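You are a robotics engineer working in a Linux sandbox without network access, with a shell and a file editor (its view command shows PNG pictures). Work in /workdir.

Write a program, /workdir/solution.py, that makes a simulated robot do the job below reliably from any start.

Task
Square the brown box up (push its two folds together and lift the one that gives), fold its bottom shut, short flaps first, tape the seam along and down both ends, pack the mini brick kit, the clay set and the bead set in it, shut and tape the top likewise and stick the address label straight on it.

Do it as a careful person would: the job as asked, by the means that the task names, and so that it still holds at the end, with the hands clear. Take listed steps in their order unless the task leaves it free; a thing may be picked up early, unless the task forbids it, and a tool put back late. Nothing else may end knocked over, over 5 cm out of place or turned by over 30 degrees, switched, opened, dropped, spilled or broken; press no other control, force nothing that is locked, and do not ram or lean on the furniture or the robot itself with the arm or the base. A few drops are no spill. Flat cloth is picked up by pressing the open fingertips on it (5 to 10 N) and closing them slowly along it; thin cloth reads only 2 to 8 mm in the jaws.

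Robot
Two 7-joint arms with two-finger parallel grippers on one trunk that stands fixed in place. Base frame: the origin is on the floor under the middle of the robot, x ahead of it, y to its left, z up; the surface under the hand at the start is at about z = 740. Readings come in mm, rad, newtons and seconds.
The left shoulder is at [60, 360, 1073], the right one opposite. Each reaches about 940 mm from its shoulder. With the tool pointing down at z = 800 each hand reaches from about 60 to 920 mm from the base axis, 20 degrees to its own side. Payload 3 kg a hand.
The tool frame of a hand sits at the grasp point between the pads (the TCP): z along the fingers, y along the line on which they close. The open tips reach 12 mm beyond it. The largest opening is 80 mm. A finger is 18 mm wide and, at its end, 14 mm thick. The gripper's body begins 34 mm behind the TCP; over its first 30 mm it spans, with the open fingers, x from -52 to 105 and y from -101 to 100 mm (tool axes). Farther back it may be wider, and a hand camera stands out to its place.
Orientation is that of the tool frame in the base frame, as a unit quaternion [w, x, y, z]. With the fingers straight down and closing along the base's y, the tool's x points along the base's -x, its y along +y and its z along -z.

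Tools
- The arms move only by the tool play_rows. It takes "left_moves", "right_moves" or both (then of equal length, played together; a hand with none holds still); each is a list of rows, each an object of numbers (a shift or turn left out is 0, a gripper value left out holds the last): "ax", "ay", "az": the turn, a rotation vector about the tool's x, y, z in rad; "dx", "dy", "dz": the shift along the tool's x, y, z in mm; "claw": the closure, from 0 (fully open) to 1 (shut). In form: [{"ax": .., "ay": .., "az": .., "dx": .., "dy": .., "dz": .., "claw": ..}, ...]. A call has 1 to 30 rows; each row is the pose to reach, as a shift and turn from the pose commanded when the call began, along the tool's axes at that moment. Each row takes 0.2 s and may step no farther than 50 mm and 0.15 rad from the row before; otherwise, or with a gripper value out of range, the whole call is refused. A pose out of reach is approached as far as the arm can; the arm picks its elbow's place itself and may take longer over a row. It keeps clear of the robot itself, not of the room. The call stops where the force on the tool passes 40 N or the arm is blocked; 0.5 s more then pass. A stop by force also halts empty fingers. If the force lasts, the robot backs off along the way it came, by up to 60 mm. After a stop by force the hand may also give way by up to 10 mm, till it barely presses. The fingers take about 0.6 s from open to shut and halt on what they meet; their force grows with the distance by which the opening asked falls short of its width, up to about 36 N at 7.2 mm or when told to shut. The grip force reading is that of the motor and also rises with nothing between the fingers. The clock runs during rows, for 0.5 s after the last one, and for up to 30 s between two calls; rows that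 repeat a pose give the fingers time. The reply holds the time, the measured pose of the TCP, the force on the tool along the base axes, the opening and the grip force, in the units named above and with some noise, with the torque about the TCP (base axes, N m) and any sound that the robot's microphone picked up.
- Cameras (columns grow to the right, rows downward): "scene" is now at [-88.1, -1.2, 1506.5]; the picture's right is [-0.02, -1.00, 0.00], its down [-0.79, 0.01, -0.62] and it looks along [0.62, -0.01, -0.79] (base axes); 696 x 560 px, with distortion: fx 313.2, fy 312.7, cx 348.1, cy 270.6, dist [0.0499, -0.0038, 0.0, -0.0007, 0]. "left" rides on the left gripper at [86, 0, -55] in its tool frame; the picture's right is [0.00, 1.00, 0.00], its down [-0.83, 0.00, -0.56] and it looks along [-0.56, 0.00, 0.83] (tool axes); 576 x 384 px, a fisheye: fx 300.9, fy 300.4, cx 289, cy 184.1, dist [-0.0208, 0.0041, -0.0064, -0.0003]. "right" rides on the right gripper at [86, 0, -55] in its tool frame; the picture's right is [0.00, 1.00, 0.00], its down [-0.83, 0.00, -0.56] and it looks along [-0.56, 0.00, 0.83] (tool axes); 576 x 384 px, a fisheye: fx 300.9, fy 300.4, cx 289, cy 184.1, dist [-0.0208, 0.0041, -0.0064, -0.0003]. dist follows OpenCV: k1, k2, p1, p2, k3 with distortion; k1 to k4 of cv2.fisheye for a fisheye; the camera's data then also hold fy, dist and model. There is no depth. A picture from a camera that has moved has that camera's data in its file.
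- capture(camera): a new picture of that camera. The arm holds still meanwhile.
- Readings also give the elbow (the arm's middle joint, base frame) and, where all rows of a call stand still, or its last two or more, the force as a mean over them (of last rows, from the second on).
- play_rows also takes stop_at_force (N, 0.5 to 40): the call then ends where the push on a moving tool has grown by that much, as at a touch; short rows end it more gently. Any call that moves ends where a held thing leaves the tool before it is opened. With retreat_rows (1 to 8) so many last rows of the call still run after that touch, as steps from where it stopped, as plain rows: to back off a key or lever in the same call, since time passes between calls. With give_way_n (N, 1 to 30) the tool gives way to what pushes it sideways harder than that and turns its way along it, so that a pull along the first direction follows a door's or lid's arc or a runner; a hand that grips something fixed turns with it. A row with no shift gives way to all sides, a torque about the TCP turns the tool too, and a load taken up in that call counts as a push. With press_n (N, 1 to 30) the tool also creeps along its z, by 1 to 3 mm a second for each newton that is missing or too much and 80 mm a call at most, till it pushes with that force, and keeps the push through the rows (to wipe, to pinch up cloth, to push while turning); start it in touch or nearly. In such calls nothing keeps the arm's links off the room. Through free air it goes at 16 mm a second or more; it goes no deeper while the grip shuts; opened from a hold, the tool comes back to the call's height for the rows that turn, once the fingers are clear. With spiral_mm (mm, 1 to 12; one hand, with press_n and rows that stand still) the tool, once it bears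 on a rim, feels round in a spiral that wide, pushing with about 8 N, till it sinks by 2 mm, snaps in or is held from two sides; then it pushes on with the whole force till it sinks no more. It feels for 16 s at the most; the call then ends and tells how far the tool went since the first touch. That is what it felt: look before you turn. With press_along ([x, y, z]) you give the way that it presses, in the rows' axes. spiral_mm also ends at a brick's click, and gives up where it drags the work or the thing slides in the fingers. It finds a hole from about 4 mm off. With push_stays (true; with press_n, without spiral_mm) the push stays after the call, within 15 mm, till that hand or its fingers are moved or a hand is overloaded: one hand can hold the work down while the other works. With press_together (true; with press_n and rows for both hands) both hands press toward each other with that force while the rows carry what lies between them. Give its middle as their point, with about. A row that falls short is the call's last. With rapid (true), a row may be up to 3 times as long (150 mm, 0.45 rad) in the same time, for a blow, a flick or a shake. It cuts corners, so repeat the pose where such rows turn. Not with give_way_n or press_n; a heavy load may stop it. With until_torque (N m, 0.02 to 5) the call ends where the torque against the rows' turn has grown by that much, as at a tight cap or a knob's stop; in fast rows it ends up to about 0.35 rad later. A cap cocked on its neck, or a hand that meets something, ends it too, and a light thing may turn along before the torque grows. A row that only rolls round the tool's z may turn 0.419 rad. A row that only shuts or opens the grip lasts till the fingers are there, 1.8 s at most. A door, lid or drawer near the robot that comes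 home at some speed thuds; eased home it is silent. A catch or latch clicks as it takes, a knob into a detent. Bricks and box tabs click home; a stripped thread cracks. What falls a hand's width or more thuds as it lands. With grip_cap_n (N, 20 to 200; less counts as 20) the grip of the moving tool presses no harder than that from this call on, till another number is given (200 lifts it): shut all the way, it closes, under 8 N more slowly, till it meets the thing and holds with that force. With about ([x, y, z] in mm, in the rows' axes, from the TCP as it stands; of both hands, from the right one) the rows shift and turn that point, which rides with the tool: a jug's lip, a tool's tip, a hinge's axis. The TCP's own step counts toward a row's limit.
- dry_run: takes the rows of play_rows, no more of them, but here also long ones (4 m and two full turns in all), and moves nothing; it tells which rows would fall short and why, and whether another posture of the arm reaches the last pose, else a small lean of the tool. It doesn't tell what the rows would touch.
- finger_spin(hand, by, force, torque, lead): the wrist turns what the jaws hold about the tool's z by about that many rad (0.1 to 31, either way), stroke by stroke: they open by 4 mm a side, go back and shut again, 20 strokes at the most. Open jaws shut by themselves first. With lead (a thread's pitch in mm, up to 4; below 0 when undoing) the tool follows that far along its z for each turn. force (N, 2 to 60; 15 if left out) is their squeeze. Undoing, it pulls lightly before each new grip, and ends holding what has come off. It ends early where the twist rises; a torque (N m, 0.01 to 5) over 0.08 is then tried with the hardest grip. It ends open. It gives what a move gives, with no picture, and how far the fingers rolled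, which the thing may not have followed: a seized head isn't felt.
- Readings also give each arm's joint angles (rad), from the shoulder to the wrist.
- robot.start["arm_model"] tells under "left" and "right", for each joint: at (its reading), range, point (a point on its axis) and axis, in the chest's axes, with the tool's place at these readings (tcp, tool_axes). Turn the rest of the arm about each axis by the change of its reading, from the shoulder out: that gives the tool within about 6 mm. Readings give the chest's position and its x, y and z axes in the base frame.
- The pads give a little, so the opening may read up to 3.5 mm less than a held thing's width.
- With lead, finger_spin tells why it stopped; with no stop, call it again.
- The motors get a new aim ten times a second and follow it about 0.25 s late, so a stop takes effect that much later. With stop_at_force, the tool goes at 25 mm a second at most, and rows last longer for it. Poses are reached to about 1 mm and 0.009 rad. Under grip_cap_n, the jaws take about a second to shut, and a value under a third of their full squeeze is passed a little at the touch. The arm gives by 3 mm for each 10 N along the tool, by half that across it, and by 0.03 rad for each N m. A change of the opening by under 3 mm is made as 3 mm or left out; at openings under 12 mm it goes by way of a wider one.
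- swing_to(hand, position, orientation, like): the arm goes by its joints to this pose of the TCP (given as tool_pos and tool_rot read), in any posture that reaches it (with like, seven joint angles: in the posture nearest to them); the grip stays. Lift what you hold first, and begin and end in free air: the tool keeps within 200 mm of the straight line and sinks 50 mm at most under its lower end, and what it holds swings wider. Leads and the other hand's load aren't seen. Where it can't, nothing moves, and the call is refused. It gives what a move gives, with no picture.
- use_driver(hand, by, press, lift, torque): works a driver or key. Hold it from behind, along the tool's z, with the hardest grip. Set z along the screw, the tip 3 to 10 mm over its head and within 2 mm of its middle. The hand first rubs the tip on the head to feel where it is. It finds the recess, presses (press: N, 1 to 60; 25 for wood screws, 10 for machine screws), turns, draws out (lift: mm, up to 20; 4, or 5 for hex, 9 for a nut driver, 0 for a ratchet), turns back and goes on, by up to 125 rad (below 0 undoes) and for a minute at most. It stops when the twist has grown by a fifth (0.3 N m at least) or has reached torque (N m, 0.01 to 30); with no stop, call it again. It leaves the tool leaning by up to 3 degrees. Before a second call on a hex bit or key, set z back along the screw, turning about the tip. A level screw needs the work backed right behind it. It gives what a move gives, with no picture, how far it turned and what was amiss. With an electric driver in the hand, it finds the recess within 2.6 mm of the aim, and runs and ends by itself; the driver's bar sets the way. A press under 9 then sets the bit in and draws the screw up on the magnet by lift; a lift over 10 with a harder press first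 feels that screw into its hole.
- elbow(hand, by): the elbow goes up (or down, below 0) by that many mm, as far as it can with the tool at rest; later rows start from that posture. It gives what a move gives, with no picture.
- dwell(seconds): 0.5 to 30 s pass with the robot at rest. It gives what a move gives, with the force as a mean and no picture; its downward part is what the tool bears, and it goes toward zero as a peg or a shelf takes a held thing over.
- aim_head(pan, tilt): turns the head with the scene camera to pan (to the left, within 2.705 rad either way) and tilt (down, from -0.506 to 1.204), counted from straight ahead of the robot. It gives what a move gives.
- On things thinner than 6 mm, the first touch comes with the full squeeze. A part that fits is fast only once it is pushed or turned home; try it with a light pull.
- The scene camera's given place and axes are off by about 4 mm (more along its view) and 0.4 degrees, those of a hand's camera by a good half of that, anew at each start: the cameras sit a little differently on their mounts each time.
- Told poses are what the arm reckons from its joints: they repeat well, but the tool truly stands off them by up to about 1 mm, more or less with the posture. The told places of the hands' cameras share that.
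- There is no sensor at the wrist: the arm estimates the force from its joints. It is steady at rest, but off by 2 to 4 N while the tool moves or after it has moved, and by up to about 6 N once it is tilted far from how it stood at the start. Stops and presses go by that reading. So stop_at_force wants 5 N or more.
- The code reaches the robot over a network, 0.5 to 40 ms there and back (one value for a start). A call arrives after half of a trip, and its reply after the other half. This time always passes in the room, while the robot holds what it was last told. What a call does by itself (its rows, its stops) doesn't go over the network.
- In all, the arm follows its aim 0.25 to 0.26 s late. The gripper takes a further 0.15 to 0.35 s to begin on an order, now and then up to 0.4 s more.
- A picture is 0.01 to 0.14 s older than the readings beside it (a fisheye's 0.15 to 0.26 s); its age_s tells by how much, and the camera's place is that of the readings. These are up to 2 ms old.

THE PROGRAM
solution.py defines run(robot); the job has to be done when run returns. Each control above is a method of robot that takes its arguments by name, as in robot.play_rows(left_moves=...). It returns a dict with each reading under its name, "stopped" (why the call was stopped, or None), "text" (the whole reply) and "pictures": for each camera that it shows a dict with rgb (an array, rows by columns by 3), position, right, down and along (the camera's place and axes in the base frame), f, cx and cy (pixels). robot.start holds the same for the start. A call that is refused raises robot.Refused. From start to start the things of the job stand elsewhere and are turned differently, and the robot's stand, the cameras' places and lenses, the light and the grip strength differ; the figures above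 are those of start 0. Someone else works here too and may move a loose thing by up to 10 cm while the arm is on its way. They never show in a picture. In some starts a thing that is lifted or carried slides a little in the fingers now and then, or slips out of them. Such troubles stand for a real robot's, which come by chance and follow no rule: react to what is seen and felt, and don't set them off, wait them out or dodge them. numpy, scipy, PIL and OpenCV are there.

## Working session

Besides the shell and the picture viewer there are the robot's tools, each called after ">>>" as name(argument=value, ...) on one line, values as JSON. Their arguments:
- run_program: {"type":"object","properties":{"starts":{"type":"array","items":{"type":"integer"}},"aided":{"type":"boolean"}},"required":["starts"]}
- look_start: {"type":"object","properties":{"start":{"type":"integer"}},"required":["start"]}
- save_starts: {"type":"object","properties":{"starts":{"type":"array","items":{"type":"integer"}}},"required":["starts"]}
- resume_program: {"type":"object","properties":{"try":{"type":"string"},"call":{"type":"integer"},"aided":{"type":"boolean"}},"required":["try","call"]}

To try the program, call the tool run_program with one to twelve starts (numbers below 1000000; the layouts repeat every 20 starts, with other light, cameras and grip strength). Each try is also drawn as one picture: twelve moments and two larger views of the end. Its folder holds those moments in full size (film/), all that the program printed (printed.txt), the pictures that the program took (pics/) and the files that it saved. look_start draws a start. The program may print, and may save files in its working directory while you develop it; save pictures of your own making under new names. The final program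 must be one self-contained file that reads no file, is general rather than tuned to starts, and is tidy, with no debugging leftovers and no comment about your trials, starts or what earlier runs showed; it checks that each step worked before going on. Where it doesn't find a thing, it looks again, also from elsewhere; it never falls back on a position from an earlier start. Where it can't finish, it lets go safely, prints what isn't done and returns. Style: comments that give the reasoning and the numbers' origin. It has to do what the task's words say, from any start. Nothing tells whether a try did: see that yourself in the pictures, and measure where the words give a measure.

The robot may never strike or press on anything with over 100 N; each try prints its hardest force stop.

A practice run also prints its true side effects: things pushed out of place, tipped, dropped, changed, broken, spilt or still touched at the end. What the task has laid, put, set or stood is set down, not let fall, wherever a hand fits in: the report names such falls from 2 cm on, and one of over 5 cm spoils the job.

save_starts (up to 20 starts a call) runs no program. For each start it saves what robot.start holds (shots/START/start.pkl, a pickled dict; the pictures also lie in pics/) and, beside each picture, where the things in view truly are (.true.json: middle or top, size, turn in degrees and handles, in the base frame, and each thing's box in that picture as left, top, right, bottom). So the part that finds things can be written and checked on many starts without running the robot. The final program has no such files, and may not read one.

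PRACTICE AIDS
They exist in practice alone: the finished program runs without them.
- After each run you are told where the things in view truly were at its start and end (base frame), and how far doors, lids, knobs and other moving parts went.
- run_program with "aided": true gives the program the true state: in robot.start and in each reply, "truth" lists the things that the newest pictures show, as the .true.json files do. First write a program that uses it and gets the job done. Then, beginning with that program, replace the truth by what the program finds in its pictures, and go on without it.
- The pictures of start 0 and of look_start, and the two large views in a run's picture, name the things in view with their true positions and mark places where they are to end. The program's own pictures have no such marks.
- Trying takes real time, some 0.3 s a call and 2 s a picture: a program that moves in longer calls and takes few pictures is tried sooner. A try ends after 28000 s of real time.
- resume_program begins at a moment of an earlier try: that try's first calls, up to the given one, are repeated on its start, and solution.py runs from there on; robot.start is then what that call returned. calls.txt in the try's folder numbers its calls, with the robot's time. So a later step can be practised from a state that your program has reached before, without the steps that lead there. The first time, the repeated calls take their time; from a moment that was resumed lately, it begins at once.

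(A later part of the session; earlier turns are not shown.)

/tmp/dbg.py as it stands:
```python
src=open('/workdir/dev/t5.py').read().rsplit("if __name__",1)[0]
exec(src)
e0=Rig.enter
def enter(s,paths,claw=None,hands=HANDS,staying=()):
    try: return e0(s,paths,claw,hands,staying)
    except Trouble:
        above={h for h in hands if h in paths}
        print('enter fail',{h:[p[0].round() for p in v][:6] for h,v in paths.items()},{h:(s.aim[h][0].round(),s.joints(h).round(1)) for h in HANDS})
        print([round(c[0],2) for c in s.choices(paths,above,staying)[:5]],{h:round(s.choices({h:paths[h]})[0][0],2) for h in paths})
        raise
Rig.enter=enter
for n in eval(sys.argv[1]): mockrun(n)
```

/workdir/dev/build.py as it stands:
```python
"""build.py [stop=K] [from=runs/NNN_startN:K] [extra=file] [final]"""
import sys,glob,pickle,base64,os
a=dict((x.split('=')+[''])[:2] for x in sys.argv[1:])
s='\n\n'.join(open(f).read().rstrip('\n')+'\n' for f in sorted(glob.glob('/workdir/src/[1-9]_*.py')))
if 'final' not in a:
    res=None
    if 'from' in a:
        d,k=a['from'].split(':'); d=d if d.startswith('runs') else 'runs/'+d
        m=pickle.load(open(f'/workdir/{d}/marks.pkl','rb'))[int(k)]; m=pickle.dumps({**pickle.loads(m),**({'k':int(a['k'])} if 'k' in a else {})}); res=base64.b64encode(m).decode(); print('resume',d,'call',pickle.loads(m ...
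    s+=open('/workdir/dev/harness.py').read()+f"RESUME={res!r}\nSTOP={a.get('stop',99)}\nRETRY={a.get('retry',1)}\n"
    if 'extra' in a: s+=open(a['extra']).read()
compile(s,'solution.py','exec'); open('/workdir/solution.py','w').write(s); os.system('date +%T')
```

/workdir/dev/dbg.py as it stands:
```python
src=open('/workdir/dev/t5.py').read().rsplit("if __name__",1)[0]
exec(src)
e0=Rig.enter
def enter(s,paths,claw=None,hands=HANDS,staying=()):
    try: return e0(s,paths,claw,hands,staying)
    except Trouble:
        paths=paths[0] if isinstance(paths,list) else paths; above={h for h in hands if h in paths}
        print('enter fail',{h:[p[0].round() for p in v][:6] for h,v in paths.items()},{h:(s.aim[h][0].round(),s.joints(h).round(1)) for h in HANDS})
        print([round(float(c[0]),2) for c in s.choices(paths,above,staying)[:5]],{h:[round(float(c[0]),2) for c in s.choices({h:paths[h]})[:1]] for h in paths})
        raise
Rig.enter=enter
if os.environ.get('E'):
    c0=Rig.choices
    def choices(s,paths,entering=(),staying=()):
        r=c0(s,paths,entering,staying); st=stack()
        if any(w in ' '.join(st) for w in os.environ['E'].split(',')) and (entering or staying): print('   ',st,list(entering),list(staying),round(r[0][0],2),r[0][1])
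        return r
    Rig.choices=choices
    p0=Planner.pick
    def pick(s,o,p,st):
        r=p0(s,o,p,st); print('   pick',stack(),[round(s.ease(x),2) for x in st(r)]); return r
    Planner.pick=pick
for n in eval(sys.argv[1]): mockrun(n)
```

```bash
cd /workdir; for f in runs/0[5-7]*/log.txt; do grep "MOVED\|^== " $f | grep -B1 MOVED | grep -v "^--" | awk -v f=$(dirname $f | cut -c6-) '/^==/{s=$2" "$3} /MOVED/{print f, s, $0}' ; done | sed 's/  */ /g; s/\.0//g' | awk '!seen[$1]++' | cut -c1-170 | tail -50
```

```text
056_start50 17 pack_set MOVED mini brick kit [398, -138, 782] -> [395, -138, 767] yaw -112->-112 tilt 0 hand at 21
056_start51 15 bring_near MOVED bead set [675, -274, 757] -> [613, -201, 757] yaw -97->-96 tilt 0 hand at 52
056_start52 17 pack_set MOVED mini brick kit [397, -136, 782] -> [395, -135, 767] yaw 68->68 tilt 0 hand at 21
056_start56 17 pack_set MOVED mini brick kit [397, -134, 783] -> [396, -133, 767] yaw 69->69 tilt 0 hand at 20
056_start58 4 turn_bottom_up MOVED brown box [396, -357, 742] -> [370, -177, 876] yaw -69->-112 tilt 90 hand at 415
056_start79 17 pack_set MOVED mini brick kit [401, -137, 782] -> [399, -137, 767] yaw -112->-112 tilt 0 hand at 20
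057_start46 15 bring_near MOVED bead set [654, -159, 757] -> [626, -83, 757] yaw -52->-52 tilt 0 hand at 53
057_start51 17 pack_set MOVED mini brick kit [394, -135, 783] -> [392, -134, 767] yaw -111->-111 tilt 0 hand at 21
057_start54 17 pack_set MOVED mini brick kit [406, -133, 782] -> [404, -133, 767] yaw -112->-112 tilt 0 hand at 21
057_start60 15 bring_near MOVED bead set [677, -169, 757] -> [691, -190, 757] yaw 129->129 tilt 0 hand at 45
057_start61 18 pack_set MOVED clay set [452, -160, 783] -> [452, -161, 767] yaw 69->69 tilt 0 hand at 21
057_start62 18 pack_set MOVED clay set [449, -162, 783] -> [449, -162, 767] yaw 68->68 tilt 0 hand at 22
057_start63 17 pack_set MOVED mini brick kit [384, -141, 782] -> [382, -140, 767] yaw 69->69 tilt 0 hand at 22
057_start64 18 pack_set MOVED clay set [489, -162, 783] -> [491, -163, 767] yaw 68->68 tilt 0 hand at 22
057_start65 17 pack_set MOVED mini brick kit [381, 147, 760] -> [377, 213, 760] yaw -91->-91 tilt 0 hand at 48
057_start66 17 pack_set MOVED mini brick kit [400, -136, 782] -> [398, -136, 767] yaw -112->-112 tilt 0 hand at 21
057_start67 18 pack_set MOVED clay set [462, -161, 783] -> [464, -162, 767] yaw -111->-111 tilt 0 hand at 22
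057_start68 4 turn_bottom_up MOVED brown box [505, -264, 742] -> [360, -146, 876] yaw -61->-112 tilt 90 hand at 418
058_start60 17 pack_set MOVED mini brick kit [401, -136, 782] -> [398, -135, 767] yaw 68->67 tilt 0 hand at 21
058_start69 16 splay MOVED bead set [703, -89, 757] -> [679, -38, 757] yaw 91->90 tilt 0 hand at 51
058_start70 17 pack_set MOVED mini brick kit [400, -145, 782] -> [398, -144, 767] yaw -112->-112 tilt 0 hand at 21
058_start71 16 splay MOVED bead set [675, -274, 757] -> [633, -240, 757] yaw -97->-96 tilt 0 hand at 55
058_start72 17 pack_set MOVED mini brick kit [346, 134, 760] -> [345, 81, 760] yaw 109->109 tilt 0 hand at 49
058_start73 18 pack_set MOVED clay set [683, -29, 760] -> [635, -77, 760] yaw 62->62 tilt 0 hand at 49
058_start74 2 open_up MOVED clay set [454, 195, 760] -> [455, 275, 760] yaw -158->-155 tilt 0 hand at 90
058_start75 15 bring_near MOVED bead set [647, -61, 757] -> [646, -25, 757] yaw 80->80 tilt 0 hand at 48
058_start76 15 bring_near MOVED brown box [450, -136, 919] -> [470, -144, 915] yaw -100->-100 tilt 180 hand at 102
058_start77 17 pack_set MOVED mini brick kit [394, -141, 783] -> [392, -141, 767] yaw -111->-112 tilt 0 hand at 20
058_start78 4 turn_bottom_up MOVED brown box [396, -378, 742] -> [370, -177, 876] yaw -70->-112 tilt 90 hand at 410
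060_start72 18 pack_set MOVED clay set [453, -225, 783] -> [454, -226, 767] yaw 59->59 tilt 0 hand at 22
060_start74 18 pack_set MOVED clay set [458, -159, 784] -> [460, -159, 767] yaw -112->-112 tilt 0 hand at 21
060_start76 18 pack_set MOVED clay set [458, -161, 784] -> [459, -162, 767] yaw 68->68 tilt 0 hand at 21
060_start78 4 turn_bottom_up MOVED brown box [389, -371, 742] -> [370, -176, 876] yaw -71->-112 tilt 90 hand at 414
060_start80 18 pack_set MOVED clay set [453, -162, 783] -> [456, -163, 767] yaw -113->-113 tilt 0 hand at 22
060_start82 18 pack_set MOVED clay set [456, -165, 783] -> [456, -165, 767] yaw 69->69 tilt 0 hand at 22
060_start83 16 splay MOVED bead set [692, -80, 757] -> [643, -120, 757] yaw 34->34 tilt 0 hand at 52
060_start84 17 pack_set MOVED mini brick kit [427, -135, 782] -> [425, -133, 767] yaw -113->-112 tilt 0 hand at 21
060_start85 18 pack_set MOVED clay set [453, -226, 783] -> [453, -226, 767] yaw 62->62 tilt 0 hand at 22
060_start86 13 lay_down MOVED bead set [653, -159, 757] -> [646, -103, 757] yaw -51->-52 tilt 0 hand at 64
060_start87 17 pack_set MOVED mini brick kit [401, -135, 782] -> [399, -134, 767] yaw 68->68 tilt 0 hand at 21
070_start100 16 splay MOVED clay set [611, 2, 760] -> [635, -22, 760] yaw -175->-176 tilt 0 hand at 47
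070_start104 18 pack_set MOVED clay set [493, -156, 783] -> [495, -156, 767] yaw 69->69 tilt 0 hand at 22
070_start89 17 pack_set MOVED mini brick kit [380, -138, 782] -> [379, -137, 767] yaw -111->-111 tilt 0 hand at 20
070_start90 18 pack_set MOVED clay set [453, -158, 783] -> [453, -158, 767] yaw -112->-112 tilt 0 hand at 21
070_start91 18 pack_set MOVED clay set [460, -158, 783] -> [461, -159, 767] yaw -111->-111 tilt 0 hand at 22
070_start92 17 pack_set MOVED mini brick kit [404, -192, 782] -> [402, -192, 767] yaw 62->62 tilt 0 hand at 21
070_start93 18 pack_set MOVED clay set [446, -160, 783] -> [448, -161, 767] yaw 68->68 tilt 0 hand at 22
070_start94 17 pack_set MOVED mini brick kit [396, -137, 782] -> [392, -135, 767] yaw -112->-113 tilt 0 hand at 21
070_start96 16 splay MOVED bead set [673, -252, 787] -> [691, -279, 757] yaw 96->97 tilt 0 hand at 93
070_start98 18 pack_set MOVED clay set [481, -260, 783] -> [483, -261, 767] yaw 55->55 tilt 0 hand at 22
```

```bash
cd /workdir; for i in $(seq 56); do pgrep -f synth.py >/dev/null || break; sleep 10; done; cat /tmp/c.txt /tmp/d.txt | grep -c "sim "; cat /tmp/c.txt /tmp/d.txt | grep -v "^ *[0-9]* .*| sim" | cut -c1-300; cat /tmp/c.txt /tmp/d.txt | sed 's/  */ /g; s/\[ /[/g' | grep "FAIL\|WRIST\|room -\|gap[0-9]*=[-0]" | cut -c1-420
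```

```text
120
152 [430 -180 61] gun beR [480 -240 80] brL [430 -150 68] FAIL 16 splay: there is no room to set the brick kit aside [('splay', 228), ('make_room', 220), ('aside', 185)] {'left': array([[-1.3, -0.7, 1.4, 1.8, 0.7, 1.8, 0. ]]), 'right': array([[-0.9, -0.3, 0.8, 2.1, 0.1, 1.6, -0.2]])} | sim 321s swings 7 cpu 24
```

```bash
cd /workdir && python dev/build.py final && python dev/lint.py; cp -r src src_073; cp solution.py final_073.py; diff final_072.py final_073.py
```

```text
13:47:46
no doc ['__init__', '__init__', '__init__', '__init__']
long [] 2491
1589,1590c1589,1590
<         """The table is known to reach as far to the left as the things on it."""
<         leftmost = max(thing.place[1] for thing in self.fixed + self.loose) + 40
---
>         """The table reaches as far to the left as the things on it, and past the left shoulder (y = 360)."""
>         leftmost = max(270, *(thing.place[1] + 40 for thing in self.fixed + self.loose))  # for a set's middle
1915c1915
<         except Trouble:  # a set that slips out over the box may well have fallen into its place
---
>         except Trouble:  # a set that has fallen into the box is out of the fingers' reach, and stays there
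1918a1919
>             print(f"The {thing.name} slipped out of the fingers and fell.")
```

>>> run_program(starts=[123,125,126,127,128,129,130,131,133,135,138,139])

```text
start 123: the program ran to its end; ended at 912 s after 721 calls; force stops 0; side effects: none; picture: runs/073_start123/film.png
truly, at the start (base frame, mm): brown box middle [483.0, -57.0, 742.0], turned -88.0 degrees; mini brick kit middle [353.0, 167.0, 760.0], turned 92.0 degrees; brown box inside top [439.0, -59.0, 828.0], turned -88.0 degrees; clay set middle [493.0, 231.0, 760.0], turned -121.0 degrees; bead set middle [692.0, -80.0, 757.0], turned 34.0 degrees; address label middle [640.0, 152.0, 815.0], turned -90.0 degrees; brown box back wall middle [491.0, -227.0, 752.0], turned to 178.0 degrees (shut 90.0, open 0.0); brown box back top flap middle [584.0, -222.0, 752.0], turned to 0.0 degrees (shut 90.0, open 0.0); brown box back bottom flap middle [397.0, -231.0, 752.0], turned to 0.0 degrees (shut 90.0, open 0.0); label feeder middle [666.0, 152.0, 777.0], turned -90.0 degrees; brown box front top flap middle [577.0, -53.0, 742.0], turned to 0.0 degrees (shut 90.0, open 0.0); brown box left wall middle [482.0, -22.0, 749.0], turned to 2.0 degrees (shut 90.0, open 0.0); red tape gun middle [555.0, -445.0, 769.0], turned -8.0 degrees; brown box front bottom flap middle [389.0, -61.0, 742.0], turned to 0.0 degrees (shut 90.0, open 0.0); brown box left top flap middle [572.0, -18.0, 749.0], turned to 0.0 degrees (shut 90.0, open 0.0); brown box left bottom flap middle [392.0, -26.0, 749.0], turned to 0.0 degrees (shut 90.0, open 0.0)
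truly, at the end (base frame, mm): brown box middle [502.0, -178.0, 792.0], turned -112.0 degrees; address label middle [384.0, -135.0, 845.0], turned 159.0 degrees; brown box left top flap middle [450.0, -76.0, 839.0], turned to 89.9 degrees (shut 90.0, open 0.0); brown box right top flap middle [390.0, -221.0, 839.0], turned to 89.9 degrees (shut 90.0, open 0.0); brown box left wall middle [465.0, -35.0, 792.0], turned to 88.4 degrees (shut 90.0, open 0.0); brown box front top flap middle [462.0, -162.0, 843.0], turned to 90.1 degrees (shut 90.0, open 0.0); brown box right wall middle [375.0, -261.0, 792.0], turned to 88.4 degrees (shut 90.0, open 0.0); brown box back top flap middle [379.0, -134.0, 843.0], turned to 90.2 degrees (shut 90.0, open 0.0); red tape gun middle [556.0, -443.0, 769.0], turned -7.0 degrees; label feeder middle [666.0, 152.0, 777.0], turned -90.0 degrees; brown box back wall middle [339.0, -118.0, 792.0], turned to 91.6 degrees (shut 90.0, open 0.0)
truly, parts that move: brown box back wall turns from 90 (shut) to 0 (open) degrees: 178 at the start, 45.1 to 178 on the way, 91.6 at the end; brown box back top flap turns from 90 (shut) to 0 (open) degrees: 0 at the start, -82.9 to 90.3 on the way, 90.2 at the end; brown box back bottom flap turns from 90 (shut) to 0 (open) degrees: 0 at the start, 0 to 90.4 on the way, 90 at the end; brown box front top flap turns from 90 (shut) to 0 (open) degrees: 0 at the start, -81.6 to 90.5 on the way, 90.1 at the end; brown box left wall turns from 90 (shut) to 0 (open) degrees: 2 at the start, 2 to 134.9 on the way, 88.4 at the end; brown box front bottom flap turns from 90 (shut) to 0 (open) degrees: 0 at the start, 0 to 90.4 on the way, 90.1 at the end; brown box left top flap turns from 90 (shut) to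 0 (open) degrees: 0 at the start, 0 to 120.7 on the way, 89.9 at the end; brown box left bottom flap turns from 90 (shut) to 0 (open) degrees: 0 at the start, 0 to 162.7 on the way, 89.7 at the end
The box is packed, taped and labelled.

start 125: the program ran to its end; ended at 876 s after 721 calls; force stops 0; side effects: none; picture: runs/073_start125/film.png
truly, at the start (base frame, mm): brown box middle [586.0, -205.0, 742.0], turned -80.0 degrees; mini brick kit middle [379.0, 90.0, 760.0], turned -93.0 degrees; brown box inside top [542.0, -212.0, 828.0], turned -80.0 degrees; clay set middle [461.0, 76.0, 760.0], turned 92.0 degrees; bead set middle [769.0, 16.0, 757.0], turned 0.0 degrees; address label middle [601.0, 133.0, 815.0], turned -104.0 degrees; label feeder middle [627.0, 127.0, 777.0], turned -104.0 degrees; brown box back wall middle [615.0, -372.0, 752.0], turned to 178.0 degrees (shut 90.0, open 0.0); brown box back bottom flap middle [522.0, -388.0, 752.0], turned to 0.0 degrees (shut 90.0, open 0.0); brown box back top flap middle [707.0, -357.0, 752.0], turned to 0.0 degrees (shut 90.0, open 0.0); brown box left wall middle [581.0, -170.0, 749.0], turned to 2.0 degrees (shut 90.0, open 0.0); brown box front bottom flap middle [494.0, -220.0, 742.0], turned to 0.0 degrees (shut 90.0, open 0.0); brown box left bottom flap middle [492.0, -185.0, 749.0], turned to 0.0 degrees (shut 90.0, open 0.0); brown box front top flap middle [679.0, -189.0, 742.0], turned to 0.0 degrees (shut 90.0, open 0.0); brown box left top flap middle [669.0, -155.0, 749.0], turned to 0.0 degrees (shut 90.0, open 0.0); red tape gun middle [592.0, -583.0, 769.0], turned 21.0 degrees
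truly, at the end (base frame, mm): brown box middle [505.0, -249.0, 792.0], turned -119.0 degrees; address label middle [388.0, -202.0, 845.0], turned 151.0 degrees; brown box left top flap middle [467.0, -139.0, 839.0], turned to 89.9 degrees (shut 90.0, open 0.0); brown box right top flap middle [389.0, -276.0, 839.0], turned to 89.9 degrees (shut 90.0, open 0.0); brown box left wall middle [487.0, -101.0, 792.0], turned to 88.9 degrees (shut 90.0, open 0.0); brown box front top flap middle [467.0, -228.0, 843.0], turned to 90.1 degrees (shut 90.0, open 0.0); brown box back top flap middle [389.0, -188.0, 843.0], turned to 90.2 degrees (shut 90.0, open 0.0); brown box right wall middle [369.0, -314.0, 792.0], turned to 88.9 degrees (shut 90.0, open 0.0); label feeder middle [627.0, 127.0, 777.0], turned -104.0 degrees; red tape gun middle [591.0, -588.0, 769.0], turned 22.0 degrees; brown box back wall middle [352.0, -167.0, 792.0], turned to 91.1 degrees (shut 90.0, open 0.0)
truly, parts that move: brown box back wall turns from 90 (shut) to 0 (open) degrees: 178 at the start, 45.1 to 178 on the way, 91.1 at the end; brown box back bottom flap turns from 90 (shut) to 0 (open) degrees: 0 at the start, 0 to 90.5 on the way, 90 at the end; brown box back top flap turns from 90 (shut) to 0 (open) degrees: 0 at the start, -82.8 to 90.3 on the way, 90.2 at the end; brown box left wall turns from 90 (shut) to 0 (open) degrees: 2 at the start, 2 to 134.9 on the way, 88.9 at the end; brown box front bottom flap turns from 90 (shut) to 0 (open) degrees: 0 at the start, 0 to 90.4 on the way, 90 at the end; brown box left bottom flap turns from 90 (shut) to 0 (open) degrees: 0 at the start, 0 to 162.3 on the way, 89.8 at the end; brown box front top flap turns from 90 (shut) to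 0 (open) degrees: 0 at the start, -81.8 to 90.5 on the way, 90.1 at the end; brown box left top flap turns from 90 (shut) to 0 (open) degrees: 0 at the start, 0 to 116 on the way, 89.9 at the end
The box is packed, taped and labelled.

start 126: the program ran to its end; ended at 936 s after 759 calls; force stops 0; side effects: none; picture: runs/073_start126/film.png
truly, at the start (base frame, mm): brown box middle [420.0, -155.0, 742.0], turned -90.0 degrees; mini brick kit middle [335.0, 29.0, 760.0], turned -177.0 degrees; brown box inside top [375.0, -155.0, 828.0], turned -90.0 degrees; clay set middle [396.0, 188.0, 760.0], turned 70.0 degrees; bead set middle [653.0, -159.0, 757.0], turned -51.0 degrees; address label middle [520.0, 120.0, 815.0], turned -90.0 degrees; label feeder middle [546.0, 120.0, 777.0], turned -90.0 degrees; brown box back top flap middle [514.0, -325.0, 752.0], turned to 0.0 degrees (shut 90.0, open 0.0); brown box back wall middle [420.0, -325.0, 752.0], turned to 178.0 degrees (shut 90.0, open 0.0); brown box back bottom flap middle [326.0, -325.0, 752.0], turned to 0.0 degrees (shut 90.0, open 0.0); red tape gun middle [429.0, -596.0, 769.0], turned 10.0 degrees; brown box front top flap middle [514.0, -155.0, 742.0], turned to 0.0 degrees (shut 90.0, open 0.0); brown box left top flap middle [510.0, -120.0, 749.0], turned to 0.0 degrees (shut 90.0, open 0.0); box leaflet middle [819.0, -260.0, 873.0], turned -90.0 degrees; brown box left wall middle [420.0, -120.0, 749.0], turned to 2.0 degrees (shut 90.0, open 0.0); brown box front bottom flap middle [326.0, -155.0, 742.0], turned to 0.0 degrees (shut 90.0, open 0.0)
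truly, at the end (base frame, mm): brown box middle [507.0, -252.0, 792.0], turned -119.0 degrees; address label middle [395.0, -190.0, 845.0], turned 152.0 degrees; brown box left top flap middle [468.0, -143.0, 839.0], turned to 89.9 degrees (shut 90.0, open 0.0); brown box right top flap middle [391.0, -280.0, 839.0], turned to 89.9 degrees (shut 90.0, open 0.0); brown box front top flap middle [469.0, -231.0, 843.0], turned to 90.1 degrees (shut 90.0, open 0.0); brown box left wall middle [488.0, -105.0, 792.0], turned to 88.7 degrees (shut 90.0, open 0.0); label feeder middle [546.0, 120.0, 777.0], turned -90.0 degrees; brown box back top flap middle [391.0, -192.0, 843.0], turned to 90.2 degrees (shut 90.0, open 0.0); brown box right wall middle [371.0, -318.0, 792.0], turned to 88.7 degrees (shut 90.0, open 0.0); red tape gun middle [430.0, -597.0, 769.0], turned 12.0 degrees; brown box back wall middle [353.0, -171.0, 792.0], turned to 91.3 degrees (shut 90.0, open 0.0)
truly, parts that move: brown box back top flap turns from 90 (shut) to 0 (open) degrees: 0 at the start, -82.9 to 90.3 on the way, 90.2 at the end; brown box back wall turns from 90 (shut) to 0 (open) degrees: 178 at the start, 45.4 to 178 on the way, 91.3 at the end; brown box back bottom flap turns from 90 (shut) to 0 (open) degrees: 0 at the start, 0 to 90.5 on the way, 90 at the end; brown box front top flap turns from 90 (shut) to 0 (open) degrees: 0 at the start, -80.8 to 90.5 on the way, 90.1 at the end; brown box left top flap turns from 90 (shut) to 0 (open) degrees: 0 at the start, 0 to 121.1 on the way, 89.9 at the end; brown box left wall turns from 90 (shut) to 0 (open) degrees: 2 at the start, 2 to 134.6 on the way, 88.7 at the end; brown box front bottom flap turns from 90 (shut)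 to 0 (open) degrees: 0 at the start, 0 to 90.5 on the way, 90 at the end; brown box left bottom flap turns from 90 (shut) to 0 (open) degrees: 0 at the start, 0 to 165.3 on the way, 89.7 at the end
The box is packed, taped and labelled.

start 127: the program ran to its end; ended at 831 s after 665 calls; force stops 0; side effects: none; picture: runs/073_start127/film.png
truly, at the start (base frame, mm): brown box middle [470.0, -155.0, 742.0], turned -90.0 degrees; mini brick kit middle [314.0, 197.0, 760.0], turned 87.0 degrees; brown box inside top [425.0, -155.0, 828.0], turned -90.0 degrees; clay set middle [426.0, 196.0, 760.0], turned -67.0 degrees; bead set middle [692.0, -53.0, 757.0], turned 8.0 degrees; address label middle [570.0, 120.0, 815.0], turned -90.0 degrees; label feeder middle [596.0, 120.0, 777.0], turned -90.0 degrees; brown box back wall middle [470.0, -325.0, 752.0], turned to 178.0 degrees (shut 90.0, open 0.0); brown box back bottom flap middle [376.0, -325.0, 752.0], turned to 0.0 degrees (shut 90.0, open 0.0); brown box back top flap middle [564.0, -325.0, 752.0], turned to 0.0 degrees (shut 90.0, open 0.0); brown box left wall middle [470.0, -120.0, 749.0], turned to 2.0 degrees (shut 90.0, open 0.0); brown box front bottom flap middle [376.0, -155.0, 742.0], turned to 0.0 degrees (shut 90.0, open 0.0); brown box front top flap middle [564.0, -155.0, 742.0], turned to 0.0 degrees (shut 90.0, open 0.0); brown box left bottom flap middle [380.0, -120.0, 749.0], turned to 0.0 degrees (shut 90.0, open 0.0); brown box left top flap middle [560.0, -120.0, 749.0], turned to 0.0 degrees (shut 90.0, open 0.0); red tape gun middle [479.0, -596.0, 769.0], turned 10.0 degrees
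truly, at the end (base frame, mm): brown box middle [510.0, -181.0, 792.0], turned -112.0 degrees; address label middle [390.0, -135.0, 845.0], turned 159.0 degrees; brown box left top flap middle [460.0, -78.0, 839.0], turned to 89.9 degrees (shut 90.0, open 0.0); brown box right top flap middle [398.0, -223.0, 839.0], turned to 89.9 degrees (shut 90.0, open 0.0); brown box left wall middle [476.0, -38.0, 792.0], turned to 88.4 degrees (shut 90.0, open 0.0); brown box front top flap middle [471.0, -165.0, 843.0], turned to 90.1 degrees (shut 90.0, open 0.0); label feeder middle [596.0, 120.0, 777.0], turned -90.0 degrees; brown box right wall middle [383.0, -263.0, 792.0], turned to 88.4 degrees (shut 90.0, open 0.0); brown box back top flap middle [388.0, -136.0, 843.0], turned to 90.2 degrees (shut 90.0, open 0.0); red tape gun middle [475.0, -596.0, 769.0], turned 11.0 degrees; brown box back wall middle [348.0, -119.0, 792.0], turned to 91.6 degrees (shut 90.0, open 0.0)
truly, parts that move: brown box back wall turns from 90 (shut) to 0 (open) degrees: 178 at the start, 45 to 178 on the way, 91.6 at the end; brown box back bottom flap turns from 90 (shut) to 0 (open) degrees: 0 at the start, 0 to 90.5 on the way, 90 at the end; brown box back top flap turns from 90 (shut) to 0 (open) degrees: 0 at the start, -82.8 to 90.3 on the way, 90.2 at the end; brown box left wall turns from 90 (shut) to 0 (open) degrees: 2 at the start, 2 to 135 on the way, 88.4 at the end; brown box front bottom flap turns from 90 (shut) to 0 (open) degrees: 0 at the start, 0 to 90.4 on the way, 90 at the end; brown box front top flap turns from 90 (shut) to 0 (open) degrees: 0 at the start, -82.1 to 90.4 on the way, 90.1 at the end; brown box left bottom flap turns from 90 (shut) to 0 (open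) degrees: 0 at the start, 0 to 161.8 on the way, 89.7 at the end; brown box left top flap turns from 90 (shut) to 0 (open) degrees: 0 at the start, 0 to 123.2 on the way, 89.9 at the end
The box is packed, taped and labelled.

start 128: the program ran to its end; ended at 876 s after 712 calls; force stops 0; side effects: none; picture: runs/073_start128/film.png
truly, at the start (base frame, mm): brown box middle [471.0, -131.0, 742.0], turned -70.0 degrees; mini brick kit middle [467.0, 75.0, 760.0], turned -12.0 degrees; brown box inside top [429.0, -146.0, 828.0], turned -70.0 degrees; clay set middle [505.0, 243.0, 760.0], turned -63.0 degrees; bead set middle [757.0, -34.0, 757.0], turned -101.0 degrees; address label middle [634.0, 149.0, 815.0], turned -87.0 degrees; label feeder middle [660.0, 150.0, 777.0], turned -87.0 degrees; brown box back top flap middle [618.0, -257.0, 752.0], turned to 0.0 degrees (shut 90.0, open 0.0); brown box back wall middle [530.0, -290.0, 752.0], turned to 178.0 degrees (shut 90.0, open 0.0); brown box front top flap middle [559.0, -98.0, 742.0], turned to 0.0 degrees (shut 90.0, open 0.0); brown box left top flap middle [543.0, -66.0, 749.0], turned to 0.0 degrees (shut 90.0, open 0.0); brown box back bottom flap middle [442.0, -323.0, 752.0], turned to 0.0 degrees (shut 90.0, open 0.0); brown box left wall middle [458.0, -98.0, 749.0], turned to 2.0 degrees (shut 90.0, open 0.0); brown box front bottom flap middle [383.0, -163.0, 742.0], turned to 0.0 degrees (shut 90.0, open 0.0); red tape gun middle [634.0, -491.0, 769.0], turned 34.0 degrees; brown box left bottom flap middle [374.0, -129.0, 749.0], turned to 0.0 degrees (shut 90.0, open 0.0)
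truly, at the end (base frame, mm): brown box middle [510.0, -183.0, 792.0], turned -112.0 degrees; address label middle [387.0, -149.0, 845.0], turned 158.0 degrees; brown box left top flap middle [459.0, -79.0, 839.0], turned to 89.9 degrees (shut 90.0, open 0.0); brown box right top flap middle [398.0, -224.0, 839.0], turned to 89.9 degrees (shut 90.0, open 0.0); brown box left wall middle [475.0, -39.0, 792.0], turned to 88.8 degrees (shut 90.0, open 0.0); brown box front top flap middle [470.0, -167.0, 843.0], turned to 90.2 degrees (shut 90.0, open 0.0); brown box right wall middle [382.0, -264.0, 792.0], turned to 88.8 degrees (shut 90.0, open 0.0); brown box back top flap middle [388.0, -137.0, 843.0], turned to 90.2 degrees (shut 90.0, open 0.0); label feeder middle [660.0, 150.0, 777.0], turned -87.0 degrees; red tape gun middle [631.0, -490.0, 769.0], turned 35.0 degrees; brown box back wall middle [348.0, -120.0, 792.0], turned to 91.2 degrees (shut 90.0, open 0.0)
truly, parts that move: brown box back top flap turns from 90 (shut) to 0 (open) degrees: 0 at the start, -82.7 to 90.3 on the way, 90.2 at the end; brown box back wall turns from 90 (shut) to 0 (open) degrees: 178 at the start, 45.3 to 178 on the way, 91.2 at the end; brown box front top flap turns from 90 (shut) to 0 (open) degrees: 0 at the start, -81.7 to 90.5 on the way, 90.2 at the end; brown box left top flap turns from 90 (shut) to 0 (open) degrees: 0 at the start, 0 to 120.2 on the way, 89.9 at the end; brown box back bottom flap turns from 90 (shut) to 0 (open) degrees: 0 at the start, 0 to 90.5 on the way, 90 at the end; brown box left wall turns from 90 (shut) to 0 (open) degrees: 2 at the start, 2 to 134.7 on the way, 88.8 at the end; brown box front bottom flap turns from 90 (shut) to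 0 (open) degrees: 0 at the start, 0 to 90.5 on the way, 90 at the end; brown box left bottom flap turns from 90 (shut) to 0 (open) degrees: 0 at the start, 0 to 163.9 on the way, 89.7 at the end
The box is packed, taped and labelled.

start 129: the program ran to its end; ended at 945 s after 755 calls; force stops 0; side effects: none; picture: runs/073_start129/film.png
truly, at the start (base frame, mm): brown box middle [487.0, -73.0, 742.0], turned -112.0 degrees; mini brick kit middle [357.0, 214.0, 760.0], turned -91.0 degrees; brown box inside top [446.0, -57.0, 828.0], turned -112.0 degrees; clay set middle [486.0, 190.0, 760.0], turned -88.0 degrees; bead set middle [703.0, -89.0, 757.0], turned 91.0 degrees; address label middle [609.0, 186.0, 815.0], turned -86.0 degrees; label feeder middle [635.0, 188.0, 777.0], turned -86.0 degrees; brown box back top flap middle [512.0, -265.0, 752.0], turned to 0.0 degrees (shut 90.0, open 0.0); brown box front top flap middle [574.0, -107.0, 742.0], turned to 0.0 degrees (shut 90.0, open 0.0); brown box left top flap middle [584.0, -73.0, 749.0], turned to 0.0 degrees (shut 90.0, open 0.0); box leaflet middle [880.0, -139.0, 873.0], turned -96.0 degrees; brown box left bottom flap middle [416.0, -7.0, 749.0], turned to 0.0 degrees (shut 90.0, open 0.0); brown box back wall middle [425.0, -231.0, 752.0], turned to 178.0 degrees (shut 90.0, open 0.0); brown box left wall middle [500.0, -40.0, 749.0], turned to 2.0 degrees (shut 90.0, open 0.0); red tape gun middle [497.0, -483.0, 769.0], turned 0.0 degrees; brown box front bottom flap middle [400.0, -38.0, 742.0], turned to 0.0 degrees (shut 90.0, open 0.0)
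truly, at the end (base frame, mm): brown box middle [491.0, -181.0, 792.0], turned -111.0 degrees; address label middle [369.0, -140.0, 845.0], turned 158.0 degrees; brown box left top flap middle [439.0, -77.0, 839.0], turned to 89.9 degrees (shut 90.0, open 0.0); brown box right top flap middle [380.0, -223.0, 839.0], turned to 89.9 degrees (shut 90.0, open 0.0); brown box left wall middle [454.0, -37.0, 792.0], turned to 89.1 degrees (shut 90.0, open 0.0); brown box front top flap middle [451.0, -165.0, 843.0], turned to 90.1 degrees (shut 90.0, open 0.0); brown box right wall middle [365.0, -264.0, 792.0], turned to 89.1 degrees (shut 90.0, open 0.0); red tape gun middle [496.0, -480.0, 769.0], turned 1.0 degrees; brown box back top flap middle [369.0, -136.0, 843.0], turned to 90.2 degrees (shut 90.0, open 0.0); label feeder middle [635.0, 188.0, 777.0], turned -86.0 degrees; brown box back wall middle [328.0, -120.0, 792.0], turned to 90.9 degrees (shut 90.0, open 0.0)
truly, parts that move: brown box back top flap turns from 90 (shut) to 0 (open) degrees: 0 at the start, -82.7 to 90.3 on the way, 90.2 at the end; brown box front top flap turns from 90 (shut) to 0 (open) degrees: 0 at the start, -81.7 to 90.5 on the way, 90.1 at the end; brown box left top flap turns from 90 (shut) to 0 (open) degrees: 0 at the start, 0 to 121.9 on the way, 89.9 at the end; brown box left bottom flap turns from 90 (shut) to 0 (open) degrees: 0 at the start, 0 to 165 on the way, 89.7 at the end; brown box back wall turns from 90 (shut) to 0 (open) degrees: 178 at the start, 45.2 to 178 on the way, 90.9 at the end; brown box left wall turns from 90 (shut) to 0 (open) degrees: 2 at the start, 2 to 134.8 on the way, 89.1 at the end; brown box front bottom flap turns from 90 (shut) to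 0 (open) degrees: 0 at the start, 0 to 90.5 on the way, 90 at the end; brown box back bottom flap turns from 90 (shut) to 0 (open) degrees: 0 at the start, 0 to 90.5 on the way, 90 at the end
The box is packed, taped and labelled.

start 130: the program ran to its end; ended at 856 s after 700 calls; force stops 0; side effects: none; picture: runs/073_start130/film.png
truly, at the start (base frame, mm): brown box middle [500.0, -139.0, 742.0], turned -76.0 degrees; mini brick kit middle [385.0, 194.0, 760.0], turned -88.0 degrees; brown box inside top [457.0, -150.0, 828.0], turned -76.0 degrees; clay set middle [489.0, 157.0, 760.0], turned -70.0 degrees; bead set middle [743.0, 2.0, 757.0], turned -94.0 degrees; address label middle [628.0, 214.0, 815.0], turned -103.0 degrees; brown box back bottom flap middle [451.0, -327.0, 752.0], turned to 0.0 degrees (shut 90.0, open 0.0); brown box back wall middle [542.0, -304.0, 752.0], turned to 178.0 degrees (shut 90.0, open 0.0); brown box front bottom flap middle [409.0, -163.0, 742.0], turned to 0.0 degrees (shut 90.0, open 0.0); brown box left bottom flap middle [404.0, -128.0, 749.0], turned to 0.0 degrees (shut 90.0, open 0.0); label feeder middle [654.0, 208.0, 777.0], turned -103.0 degrees; brown box left wall middle [492.0, -105.0, 749.0], turned to 2.0 degrees (shut 90.0, open 0.0); brown box back top flap middle [633.0, -281.0, 752.0], turned to 0.0 degrees (shut 90.0, open 0.0); brown box front top flap middle [591.0, -116.0, 742.0], turned to 0.0 degrees (shut 90.0, open 0.0); brown box left top flap middle [579.0, -83.0, 749.0], turned to 0.0 degrees (shut 90.0, open 0.0); red tape gun middle [527.0, -536.0, 769.0], turned 0.0 degrees
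truly, at the end (base frame, mm): brown box middle [514.0, -184.0, 792.0], turned -111.0 degrees; address label middle [397.0, -142.0, 845.0], turned 159.0 degrees; brown box left top flap middle [461.0, -82.0, 839.0], turned to 89.9 degrees (shut 90.0, open 0.0); brown box right top flap middle [402.0, -228.0, 839.0], turned to 89.9 degrees (shut 90.0, open 0.0); brown box left wall middle [476.0, -41.0, 792.0], turned to 88.1 degrees (shut 90.0, open 0.0); brown box front top flap middle [473.0, -168.0, 843.0], turned to 90.2 degrees (shut 90.0, open 0.0); brown box right wall middle [388.0, -268.0, 792.0], turned to 88.1 degrees (shut 90.0, open 0.0); brown box back top flap middle [390.0, -142.0, 843.0], turned to 90.2 degrees (shut 90.0, open 0.0); red tape gun middle [524.0, -533.0, 769.0], turned 2.0 degrees; label feeder middle [653.0, 208.0, 777.0], turned -103.0 degrees; brown box back wall middle [350.0, -126.0, 792.0], turned to 91.9 degrees (shut 90.0, open 0.0)
truly, parts that move: brown box back bottom flap turns from 90 (shut) to 0 (open) degrees: 0 at the start, 0 to 90.4 on the way, 90 at the end; brown box back wall turns from 90 (shut) to 0 (open) degrees: 178 at the start, 45 to 178 on the way, 91.9 at the end; brown box front bottom flap turns from 90 (shut) to 0 (open) degrees: 0 at the start, 0 to 90.4 on the way, 90 at the end; brown box left bottom flap turns from 90 (shut) to 0 (open) degrees: 0 at the start, 0 to 165 on the way, 89.8 at the end; brown box left wall turns from 90 (shut) to 0 (open) degrees: 2 at the start, 2 to 135 on the way, 88.1 at the end; brown box back top flap turns from 90 (shut) to 0 (open) degrees: 0 at the start, -82.6 to 90.3 on the way, 90.2 at the end; brown box front top flap turns from 90 (shut) to 0 (open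) degrees: 0 at the start, -82.8 to 90.4 on the way, 90.2 at the end; brown box left top flap turns from 90 (shut) to 0 (open) degrees: 0 at the start, 0 to 123.7 on the way, 89.9 at the end
The box is packed, taped and labelled.

start 131: the program ran to its end; ended at 859 s after 705 calls; force stops 0; side effects: none; picture: runs/073_start131/film.png
truly, at the start (base frame, mm): brown box middle [397.0, -54.0, 742.0], turned -83.0 degrees; mini brick kit middle [450.0, 203.0, 760.0], turned -158.0 degrees; brown box inside top [352.0, -59.0, 828.0], turned -83.0 degrees; clay set middle [685.0, -33.0, 760.0], turned -91.0 degrees; bead set middle [675.0, -275.0, 757.0], turned -97.0 degrees; address label middle [659.0, 142.0, 815.0], turned -103.0 degrees; brown box back top flap middle [510.0, -211.0, 752.0], turned to 0.0 degrees (shut 90.0, open 0.0); brown box back wall middle [417.0, -222.0, 752.0], turned to 178.0 degrees (shut 90.0, open 0.0); label feeder middle [685.0, 136.0, 777.0], turned -103.0 degrees; brown box front top flap middle [490.0, -43.0, 742.0], turned to 0.0 degrees (shut 90.0, open 0.0); brown box back bottom flap middle [324.0, -233.0, 752.0], turned to 0.0 degrees (shut 90.0, open 0.0); brown box left top flap middle [482.0, -8.0, 749.0], turned to 0.0 degrees (shut 90.0, open 0.0); brown box left wall middle [393.0, -19.0, 749.0], turned to 2.0 degrees (shut 90.0, open 0.0); box leaflet middle [895.0, -258.0, 873.0], turned -91.0 degrees; brown box front bottom flap middle [304.0, -65.0, 742.0], turned to 0.0 degrees (shut 90.0, open 0.0); brown box left bottom flap middle [303.0, -29.0, 749.0], turned to 0.0 degrees (shut 90.0, open 0.0)
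truly, at the end (base frame, mm): brown box middle [508.0, -179.0, 792.0], turned -112.0 degrees; address label middle [382.0, -144.0, 845.0], turned 158.0 degrees; brown box left top flap middle [457.0, -75.0, 839.0], turned to 89.9 degrees (shut 90.0, open 0.0); brown box right top flap middle [397.0, -221.0, 839.0], turned to 89.9 degrees (shut 90.0, open 0.0); brown box left wall middle [472.0, -35.0, 792.0], turned to 88.9 degrees (shut 90.0, open 0.0); brown box front top flap middle [468.0, -163.0, 843.0], turned to 90.1 degrees (shut 90.0, open 0.0); brown box right wall middle [381.0, -261.0, 792.0], turned to 88.9 degrees (shut 90.0, open 0.0); brown box back top flap middle [386.0, -133.0, 843.0], turned to 90.2 degrees (shut 90.0, open 0.0); label feeder middle [685.0, 136.0, 777.0], turned -103.0 degrees; brown box back wall middle [346.0, -117.0, 792.0], turned to 91.2 degrees (shut 90.0, open 0.0); red tape gun middle [581.0, -579.0, 769.0], turned 1.0 degrees
truly, parts that move: brown box back top flap turns from 90 (shut) to 0 (open) degrees: 0 at the start, -82.4 to 90.3 on the way, 90.2 at the end; brown box back wall turns from 90 (shut) to 0 (open) degrees: 178 at the start, 45.3 to 178 on the way, 91.2 at the end; brown box front top flap turns from 90 (shut) to 0 (open) degrees: 0 at the start, -82.3 to 90.5 on the way, 90.1 at the end; brown box back bottom flap turns from 90 (shut) to 0 (open) degrees: 0 at the start, 0 to 90.5 on the way, 90 at the end; brown box left top flap turns from 90 (shut) to 0 (open) degrees: 0 at the start, 0 to 119.2 on the way, 89.9 at the end; brown box left wall turns from 90 (shut) to 0 (open) degrees: 2 at the start, 2 to 134.7 on the way, 88.9 at the end; brown box front bottom flap turns from 90 (shut) to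 0 (open) degrees: 0 at the start, 0 to 90.5 on the way, 90 at the end; brown box left bottom flap turns from 90 (shut) to 0 (open) degrees: 0 at the start, 0 to 164.3 on the way, 89.7 at the end
The box is packed, taped and labelled.

start 133: the program ran to its end; ended at 853 s after 688 calls; force stops 0; side effects: none; picture: runs/073_start133/film.png
truly, at the start (base frame, mm): brown box middle [470.0, -55.0, 742.0], turned -90.0 degrees; mini brick kit middle [432.0, 252.0, 760.0], turned 28.0 degrees; brown box inside top [425.0, -55.0, 828.0], turned -90.0 degrees; clay set middle [683.0, -29.0, 760.0], turned 62.0 degrees; bead set middle [690.0, -221.0, 757.0], turned 65.0 degrees; address label middle [570.0, 220.0, 815.0], turned -90.0 degrees; brown box back top flap middle [564.0, -225.0, 752.0], turned to 0.0 degrees (shut 90.0, open 0.0); brown box back wall middle [470.0, -225.0, 752.0], turned to 178.0 degrees (shut 90.0, open 0.0); brown box front top flap middle [564.0, -55.0, 742.0], turned to 0.0 degrees (shut 90.0, open 0.0); brown box back bottom flap middle [376.0, -225.0, 752.0], turned to 0.0 degrees (shut 90.0, open 0.0); brown box left top flap middle [560.0, -20.0, 749.0], turned to 0.0 degrees (shut 90.0, open 0.0); label feeder middle [596.0, 220.0, 777.0], turned -90.0 degrees; brown box left wall middle [470.0, -20.0, 749.0], turned to 2.0 degrees (shut 90.0, open 0.0); brown box front bottom flap middle [376.0, -55.0, 742.0], turned to 0.0 degrees (shut 90.0, open 0.0); brown box left bottom flap middle [380.0, -20.0, 749.0], turned to 0.0 degrees (shut 90.0, open 0.0); box leaflet middle [869.0, -160.0, 873.0], turned -90.0 degrees
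truly, at the end (base frame, mm): brown box middle [502.0, -180.0, 792.0], turned -112.0 degrees; address label middle [376.0, -149.0, 845.0], turned 159.0 degrees; brown box left top flap middle [450.0, -77.0, 839.0], turned to 89.9 degrees (shut 90.0, open 0.0); brown box right top flap middle [390.0, -223.0, 839.0], turned to 89.9 degrees (shut 90.0, open 0.0); brown box left wall middle [465.0, -37.0, 792.0], turned to 88.6 degrees (shut 90.0, open 0.0); brown box front top flap middle [461.0, -164.0, 843.0], turned to 90.1 degrees (shut 90.0, open 0.0); brown box right wall middle [375.0, -263.0, 792.0], turned to 88.6 degrees (shut 90.0, open 0.0); red tape gun middle [478.0, -493.0, 769.0], turned 11.0 degrees; brown box back top flap middle [379.0, -136.0, 843.0], turned to 90.2 degrees (shut 90.0, open 0.0); label feeder middle [596.0, 220.0, 777.0], turned -90.0 degrees; brown box back wall middle [339.0, -120.0, 792.0], turned to 91.4 degrees (shut 90.0, open 0.0)
truly, parts that move: brown box back top flap turns from 90 (shut) to 0 (open) degrees: 0 at the start, -82.5 to 90.3 on the way, 90.2 at the end; brown box back wall turns from 90 (shut) to 0 (open) degrees: 178 at the start, 45 to 178 on the way, 91.4 at the end; brown box front top flap turns from 90 (shut) to 0 (open) degrees: 0 at the start, -81.9 to 90.5 on the way, 90.1 at the end; brown box back bottom flap turns from 90 (shut) to 0 (open) degrees: 0 at the start, 0 to 90.5 on the way, 90 at the end; brown box left top flap turns from 90 (shut) to 0 (open) degrees: 0 at the start, -0.1 to 120.1 on the way, 89.9 at the end; brown box left wall turns from 90 (shut) to 0 (open) degrees: 2 at the start, 2 to 135 on the way, 88.6 at the end; brown box front bottom flap turns from 90 (shut) to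 0 (open) degrees: 0 at the start, 0 to 90.4 on the way, 90 at the end; brown box left bottom flap turns from 90 (shut) to 0 (open) degrees: 0 at the start, 0 to 163.6 on the way, 89.7 at the end
The box is packed, taped and labelled.

start 135: the program ran to its end; ended at 919 s after 736 calls; force stops 0; side effects: none; picture: runs/073_start135/film.png
truly, at the start (base frame, mm): brown box middle [420.0, -55.0, 742.0], turned -90.0 degrees; mini brick kit middle [308.0, 217.0, 760.0], turned 74.0 degrees; brown box inside top [375.0, -55.0, 828.0], turned -90.0 degrees; clay set middle [408.0, 239.0, 760.0], turned 96.0 degrees; bead set middle [647.0, -61.0, 757.0], turned 80.0 degrees; address label middle [520.0, 220.0, 815.0], turned -90.0 degrees; label feeder middle [546.0, 220.0, 777.0], turned -90.0 degrees; brown box back top flap middle [514.0, -225.0, 752.0], turned to 0.0 degrees (shut 90.0, open 0.0); brown box back wall middle [420.0, -225.0, 752.0], turned to 178.0 degrees (shut 90.0, open 0.0); brown box front top flap middle [514.0, -55.0, 742.0], turned to 0.0 degrees (shut 90.0, open 0.0); brown box left top flap middle [510.0, -20.0, 749.0], turned to 0.0 degrees (shut 90.0, open 0.0); brown box left wall middle [420.0, -20.0, 749.0], turned to 2.0 degrees (shut 90.0, open 0.0); brown box back bottom flap middle [326.0, -225.0, 752.0], turned to 0.0 degrees (shut 90.0, open 0.0); brown box front bottom flap middle [326.0, -55.0, 742.0], turned to 0.0 degrees (shut 90.0, open 0.0); brown box left bottom flap middle [330.0, -20.0, 749.0], turned to 0.0 degrees (shut 90.0, open 0.0); box leaflet middle [819.0, -160.0, 873.0], turned -90.0 degrees
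truly, at the end (base frame, mm): brown box middle [498.0, -179.0, 792.0], turned -112.0 degrees; address label middle [374.0, -138.0, 845.0], turned 159.0 degrees; brown box left top flap middle [446.0, -75.0, 839.0], turned to 89.9 degrees (shut 90.0, open 0.0); brown box right top flap middle [387.0, -221.0, 839.0], turned to 89.9 degrees (shut 90.0, open 0.0); brown box left wall middle [461.0, -35.0, 792.0], turned to 88.8 degrees (shut 90.0, open 0.0); brown box front top flap middle [458.0, -163.0, 843.0], turned to 90.1 degrees (shut 90.0, open 0.0); brown box right wall middle [371.0, -261.0, 792.0], turned to 88.8 degrees (shut 90.0, open 0.0); red tape gun middle [429.0, -492.0, 769.0], turned 11.0 degrees; brown box back top flap middle [375.0, -134.0, 843.0], turned to 90.1 degrees (shut 90.0, open 0.0); label feeder middle [546.0, 220.0, 777.0], turned -90.0 degrees; brown box back wall middle [335.0, -118.0, 792.0], turned to 91.2 degrees (shut 90.0, open 0.0)
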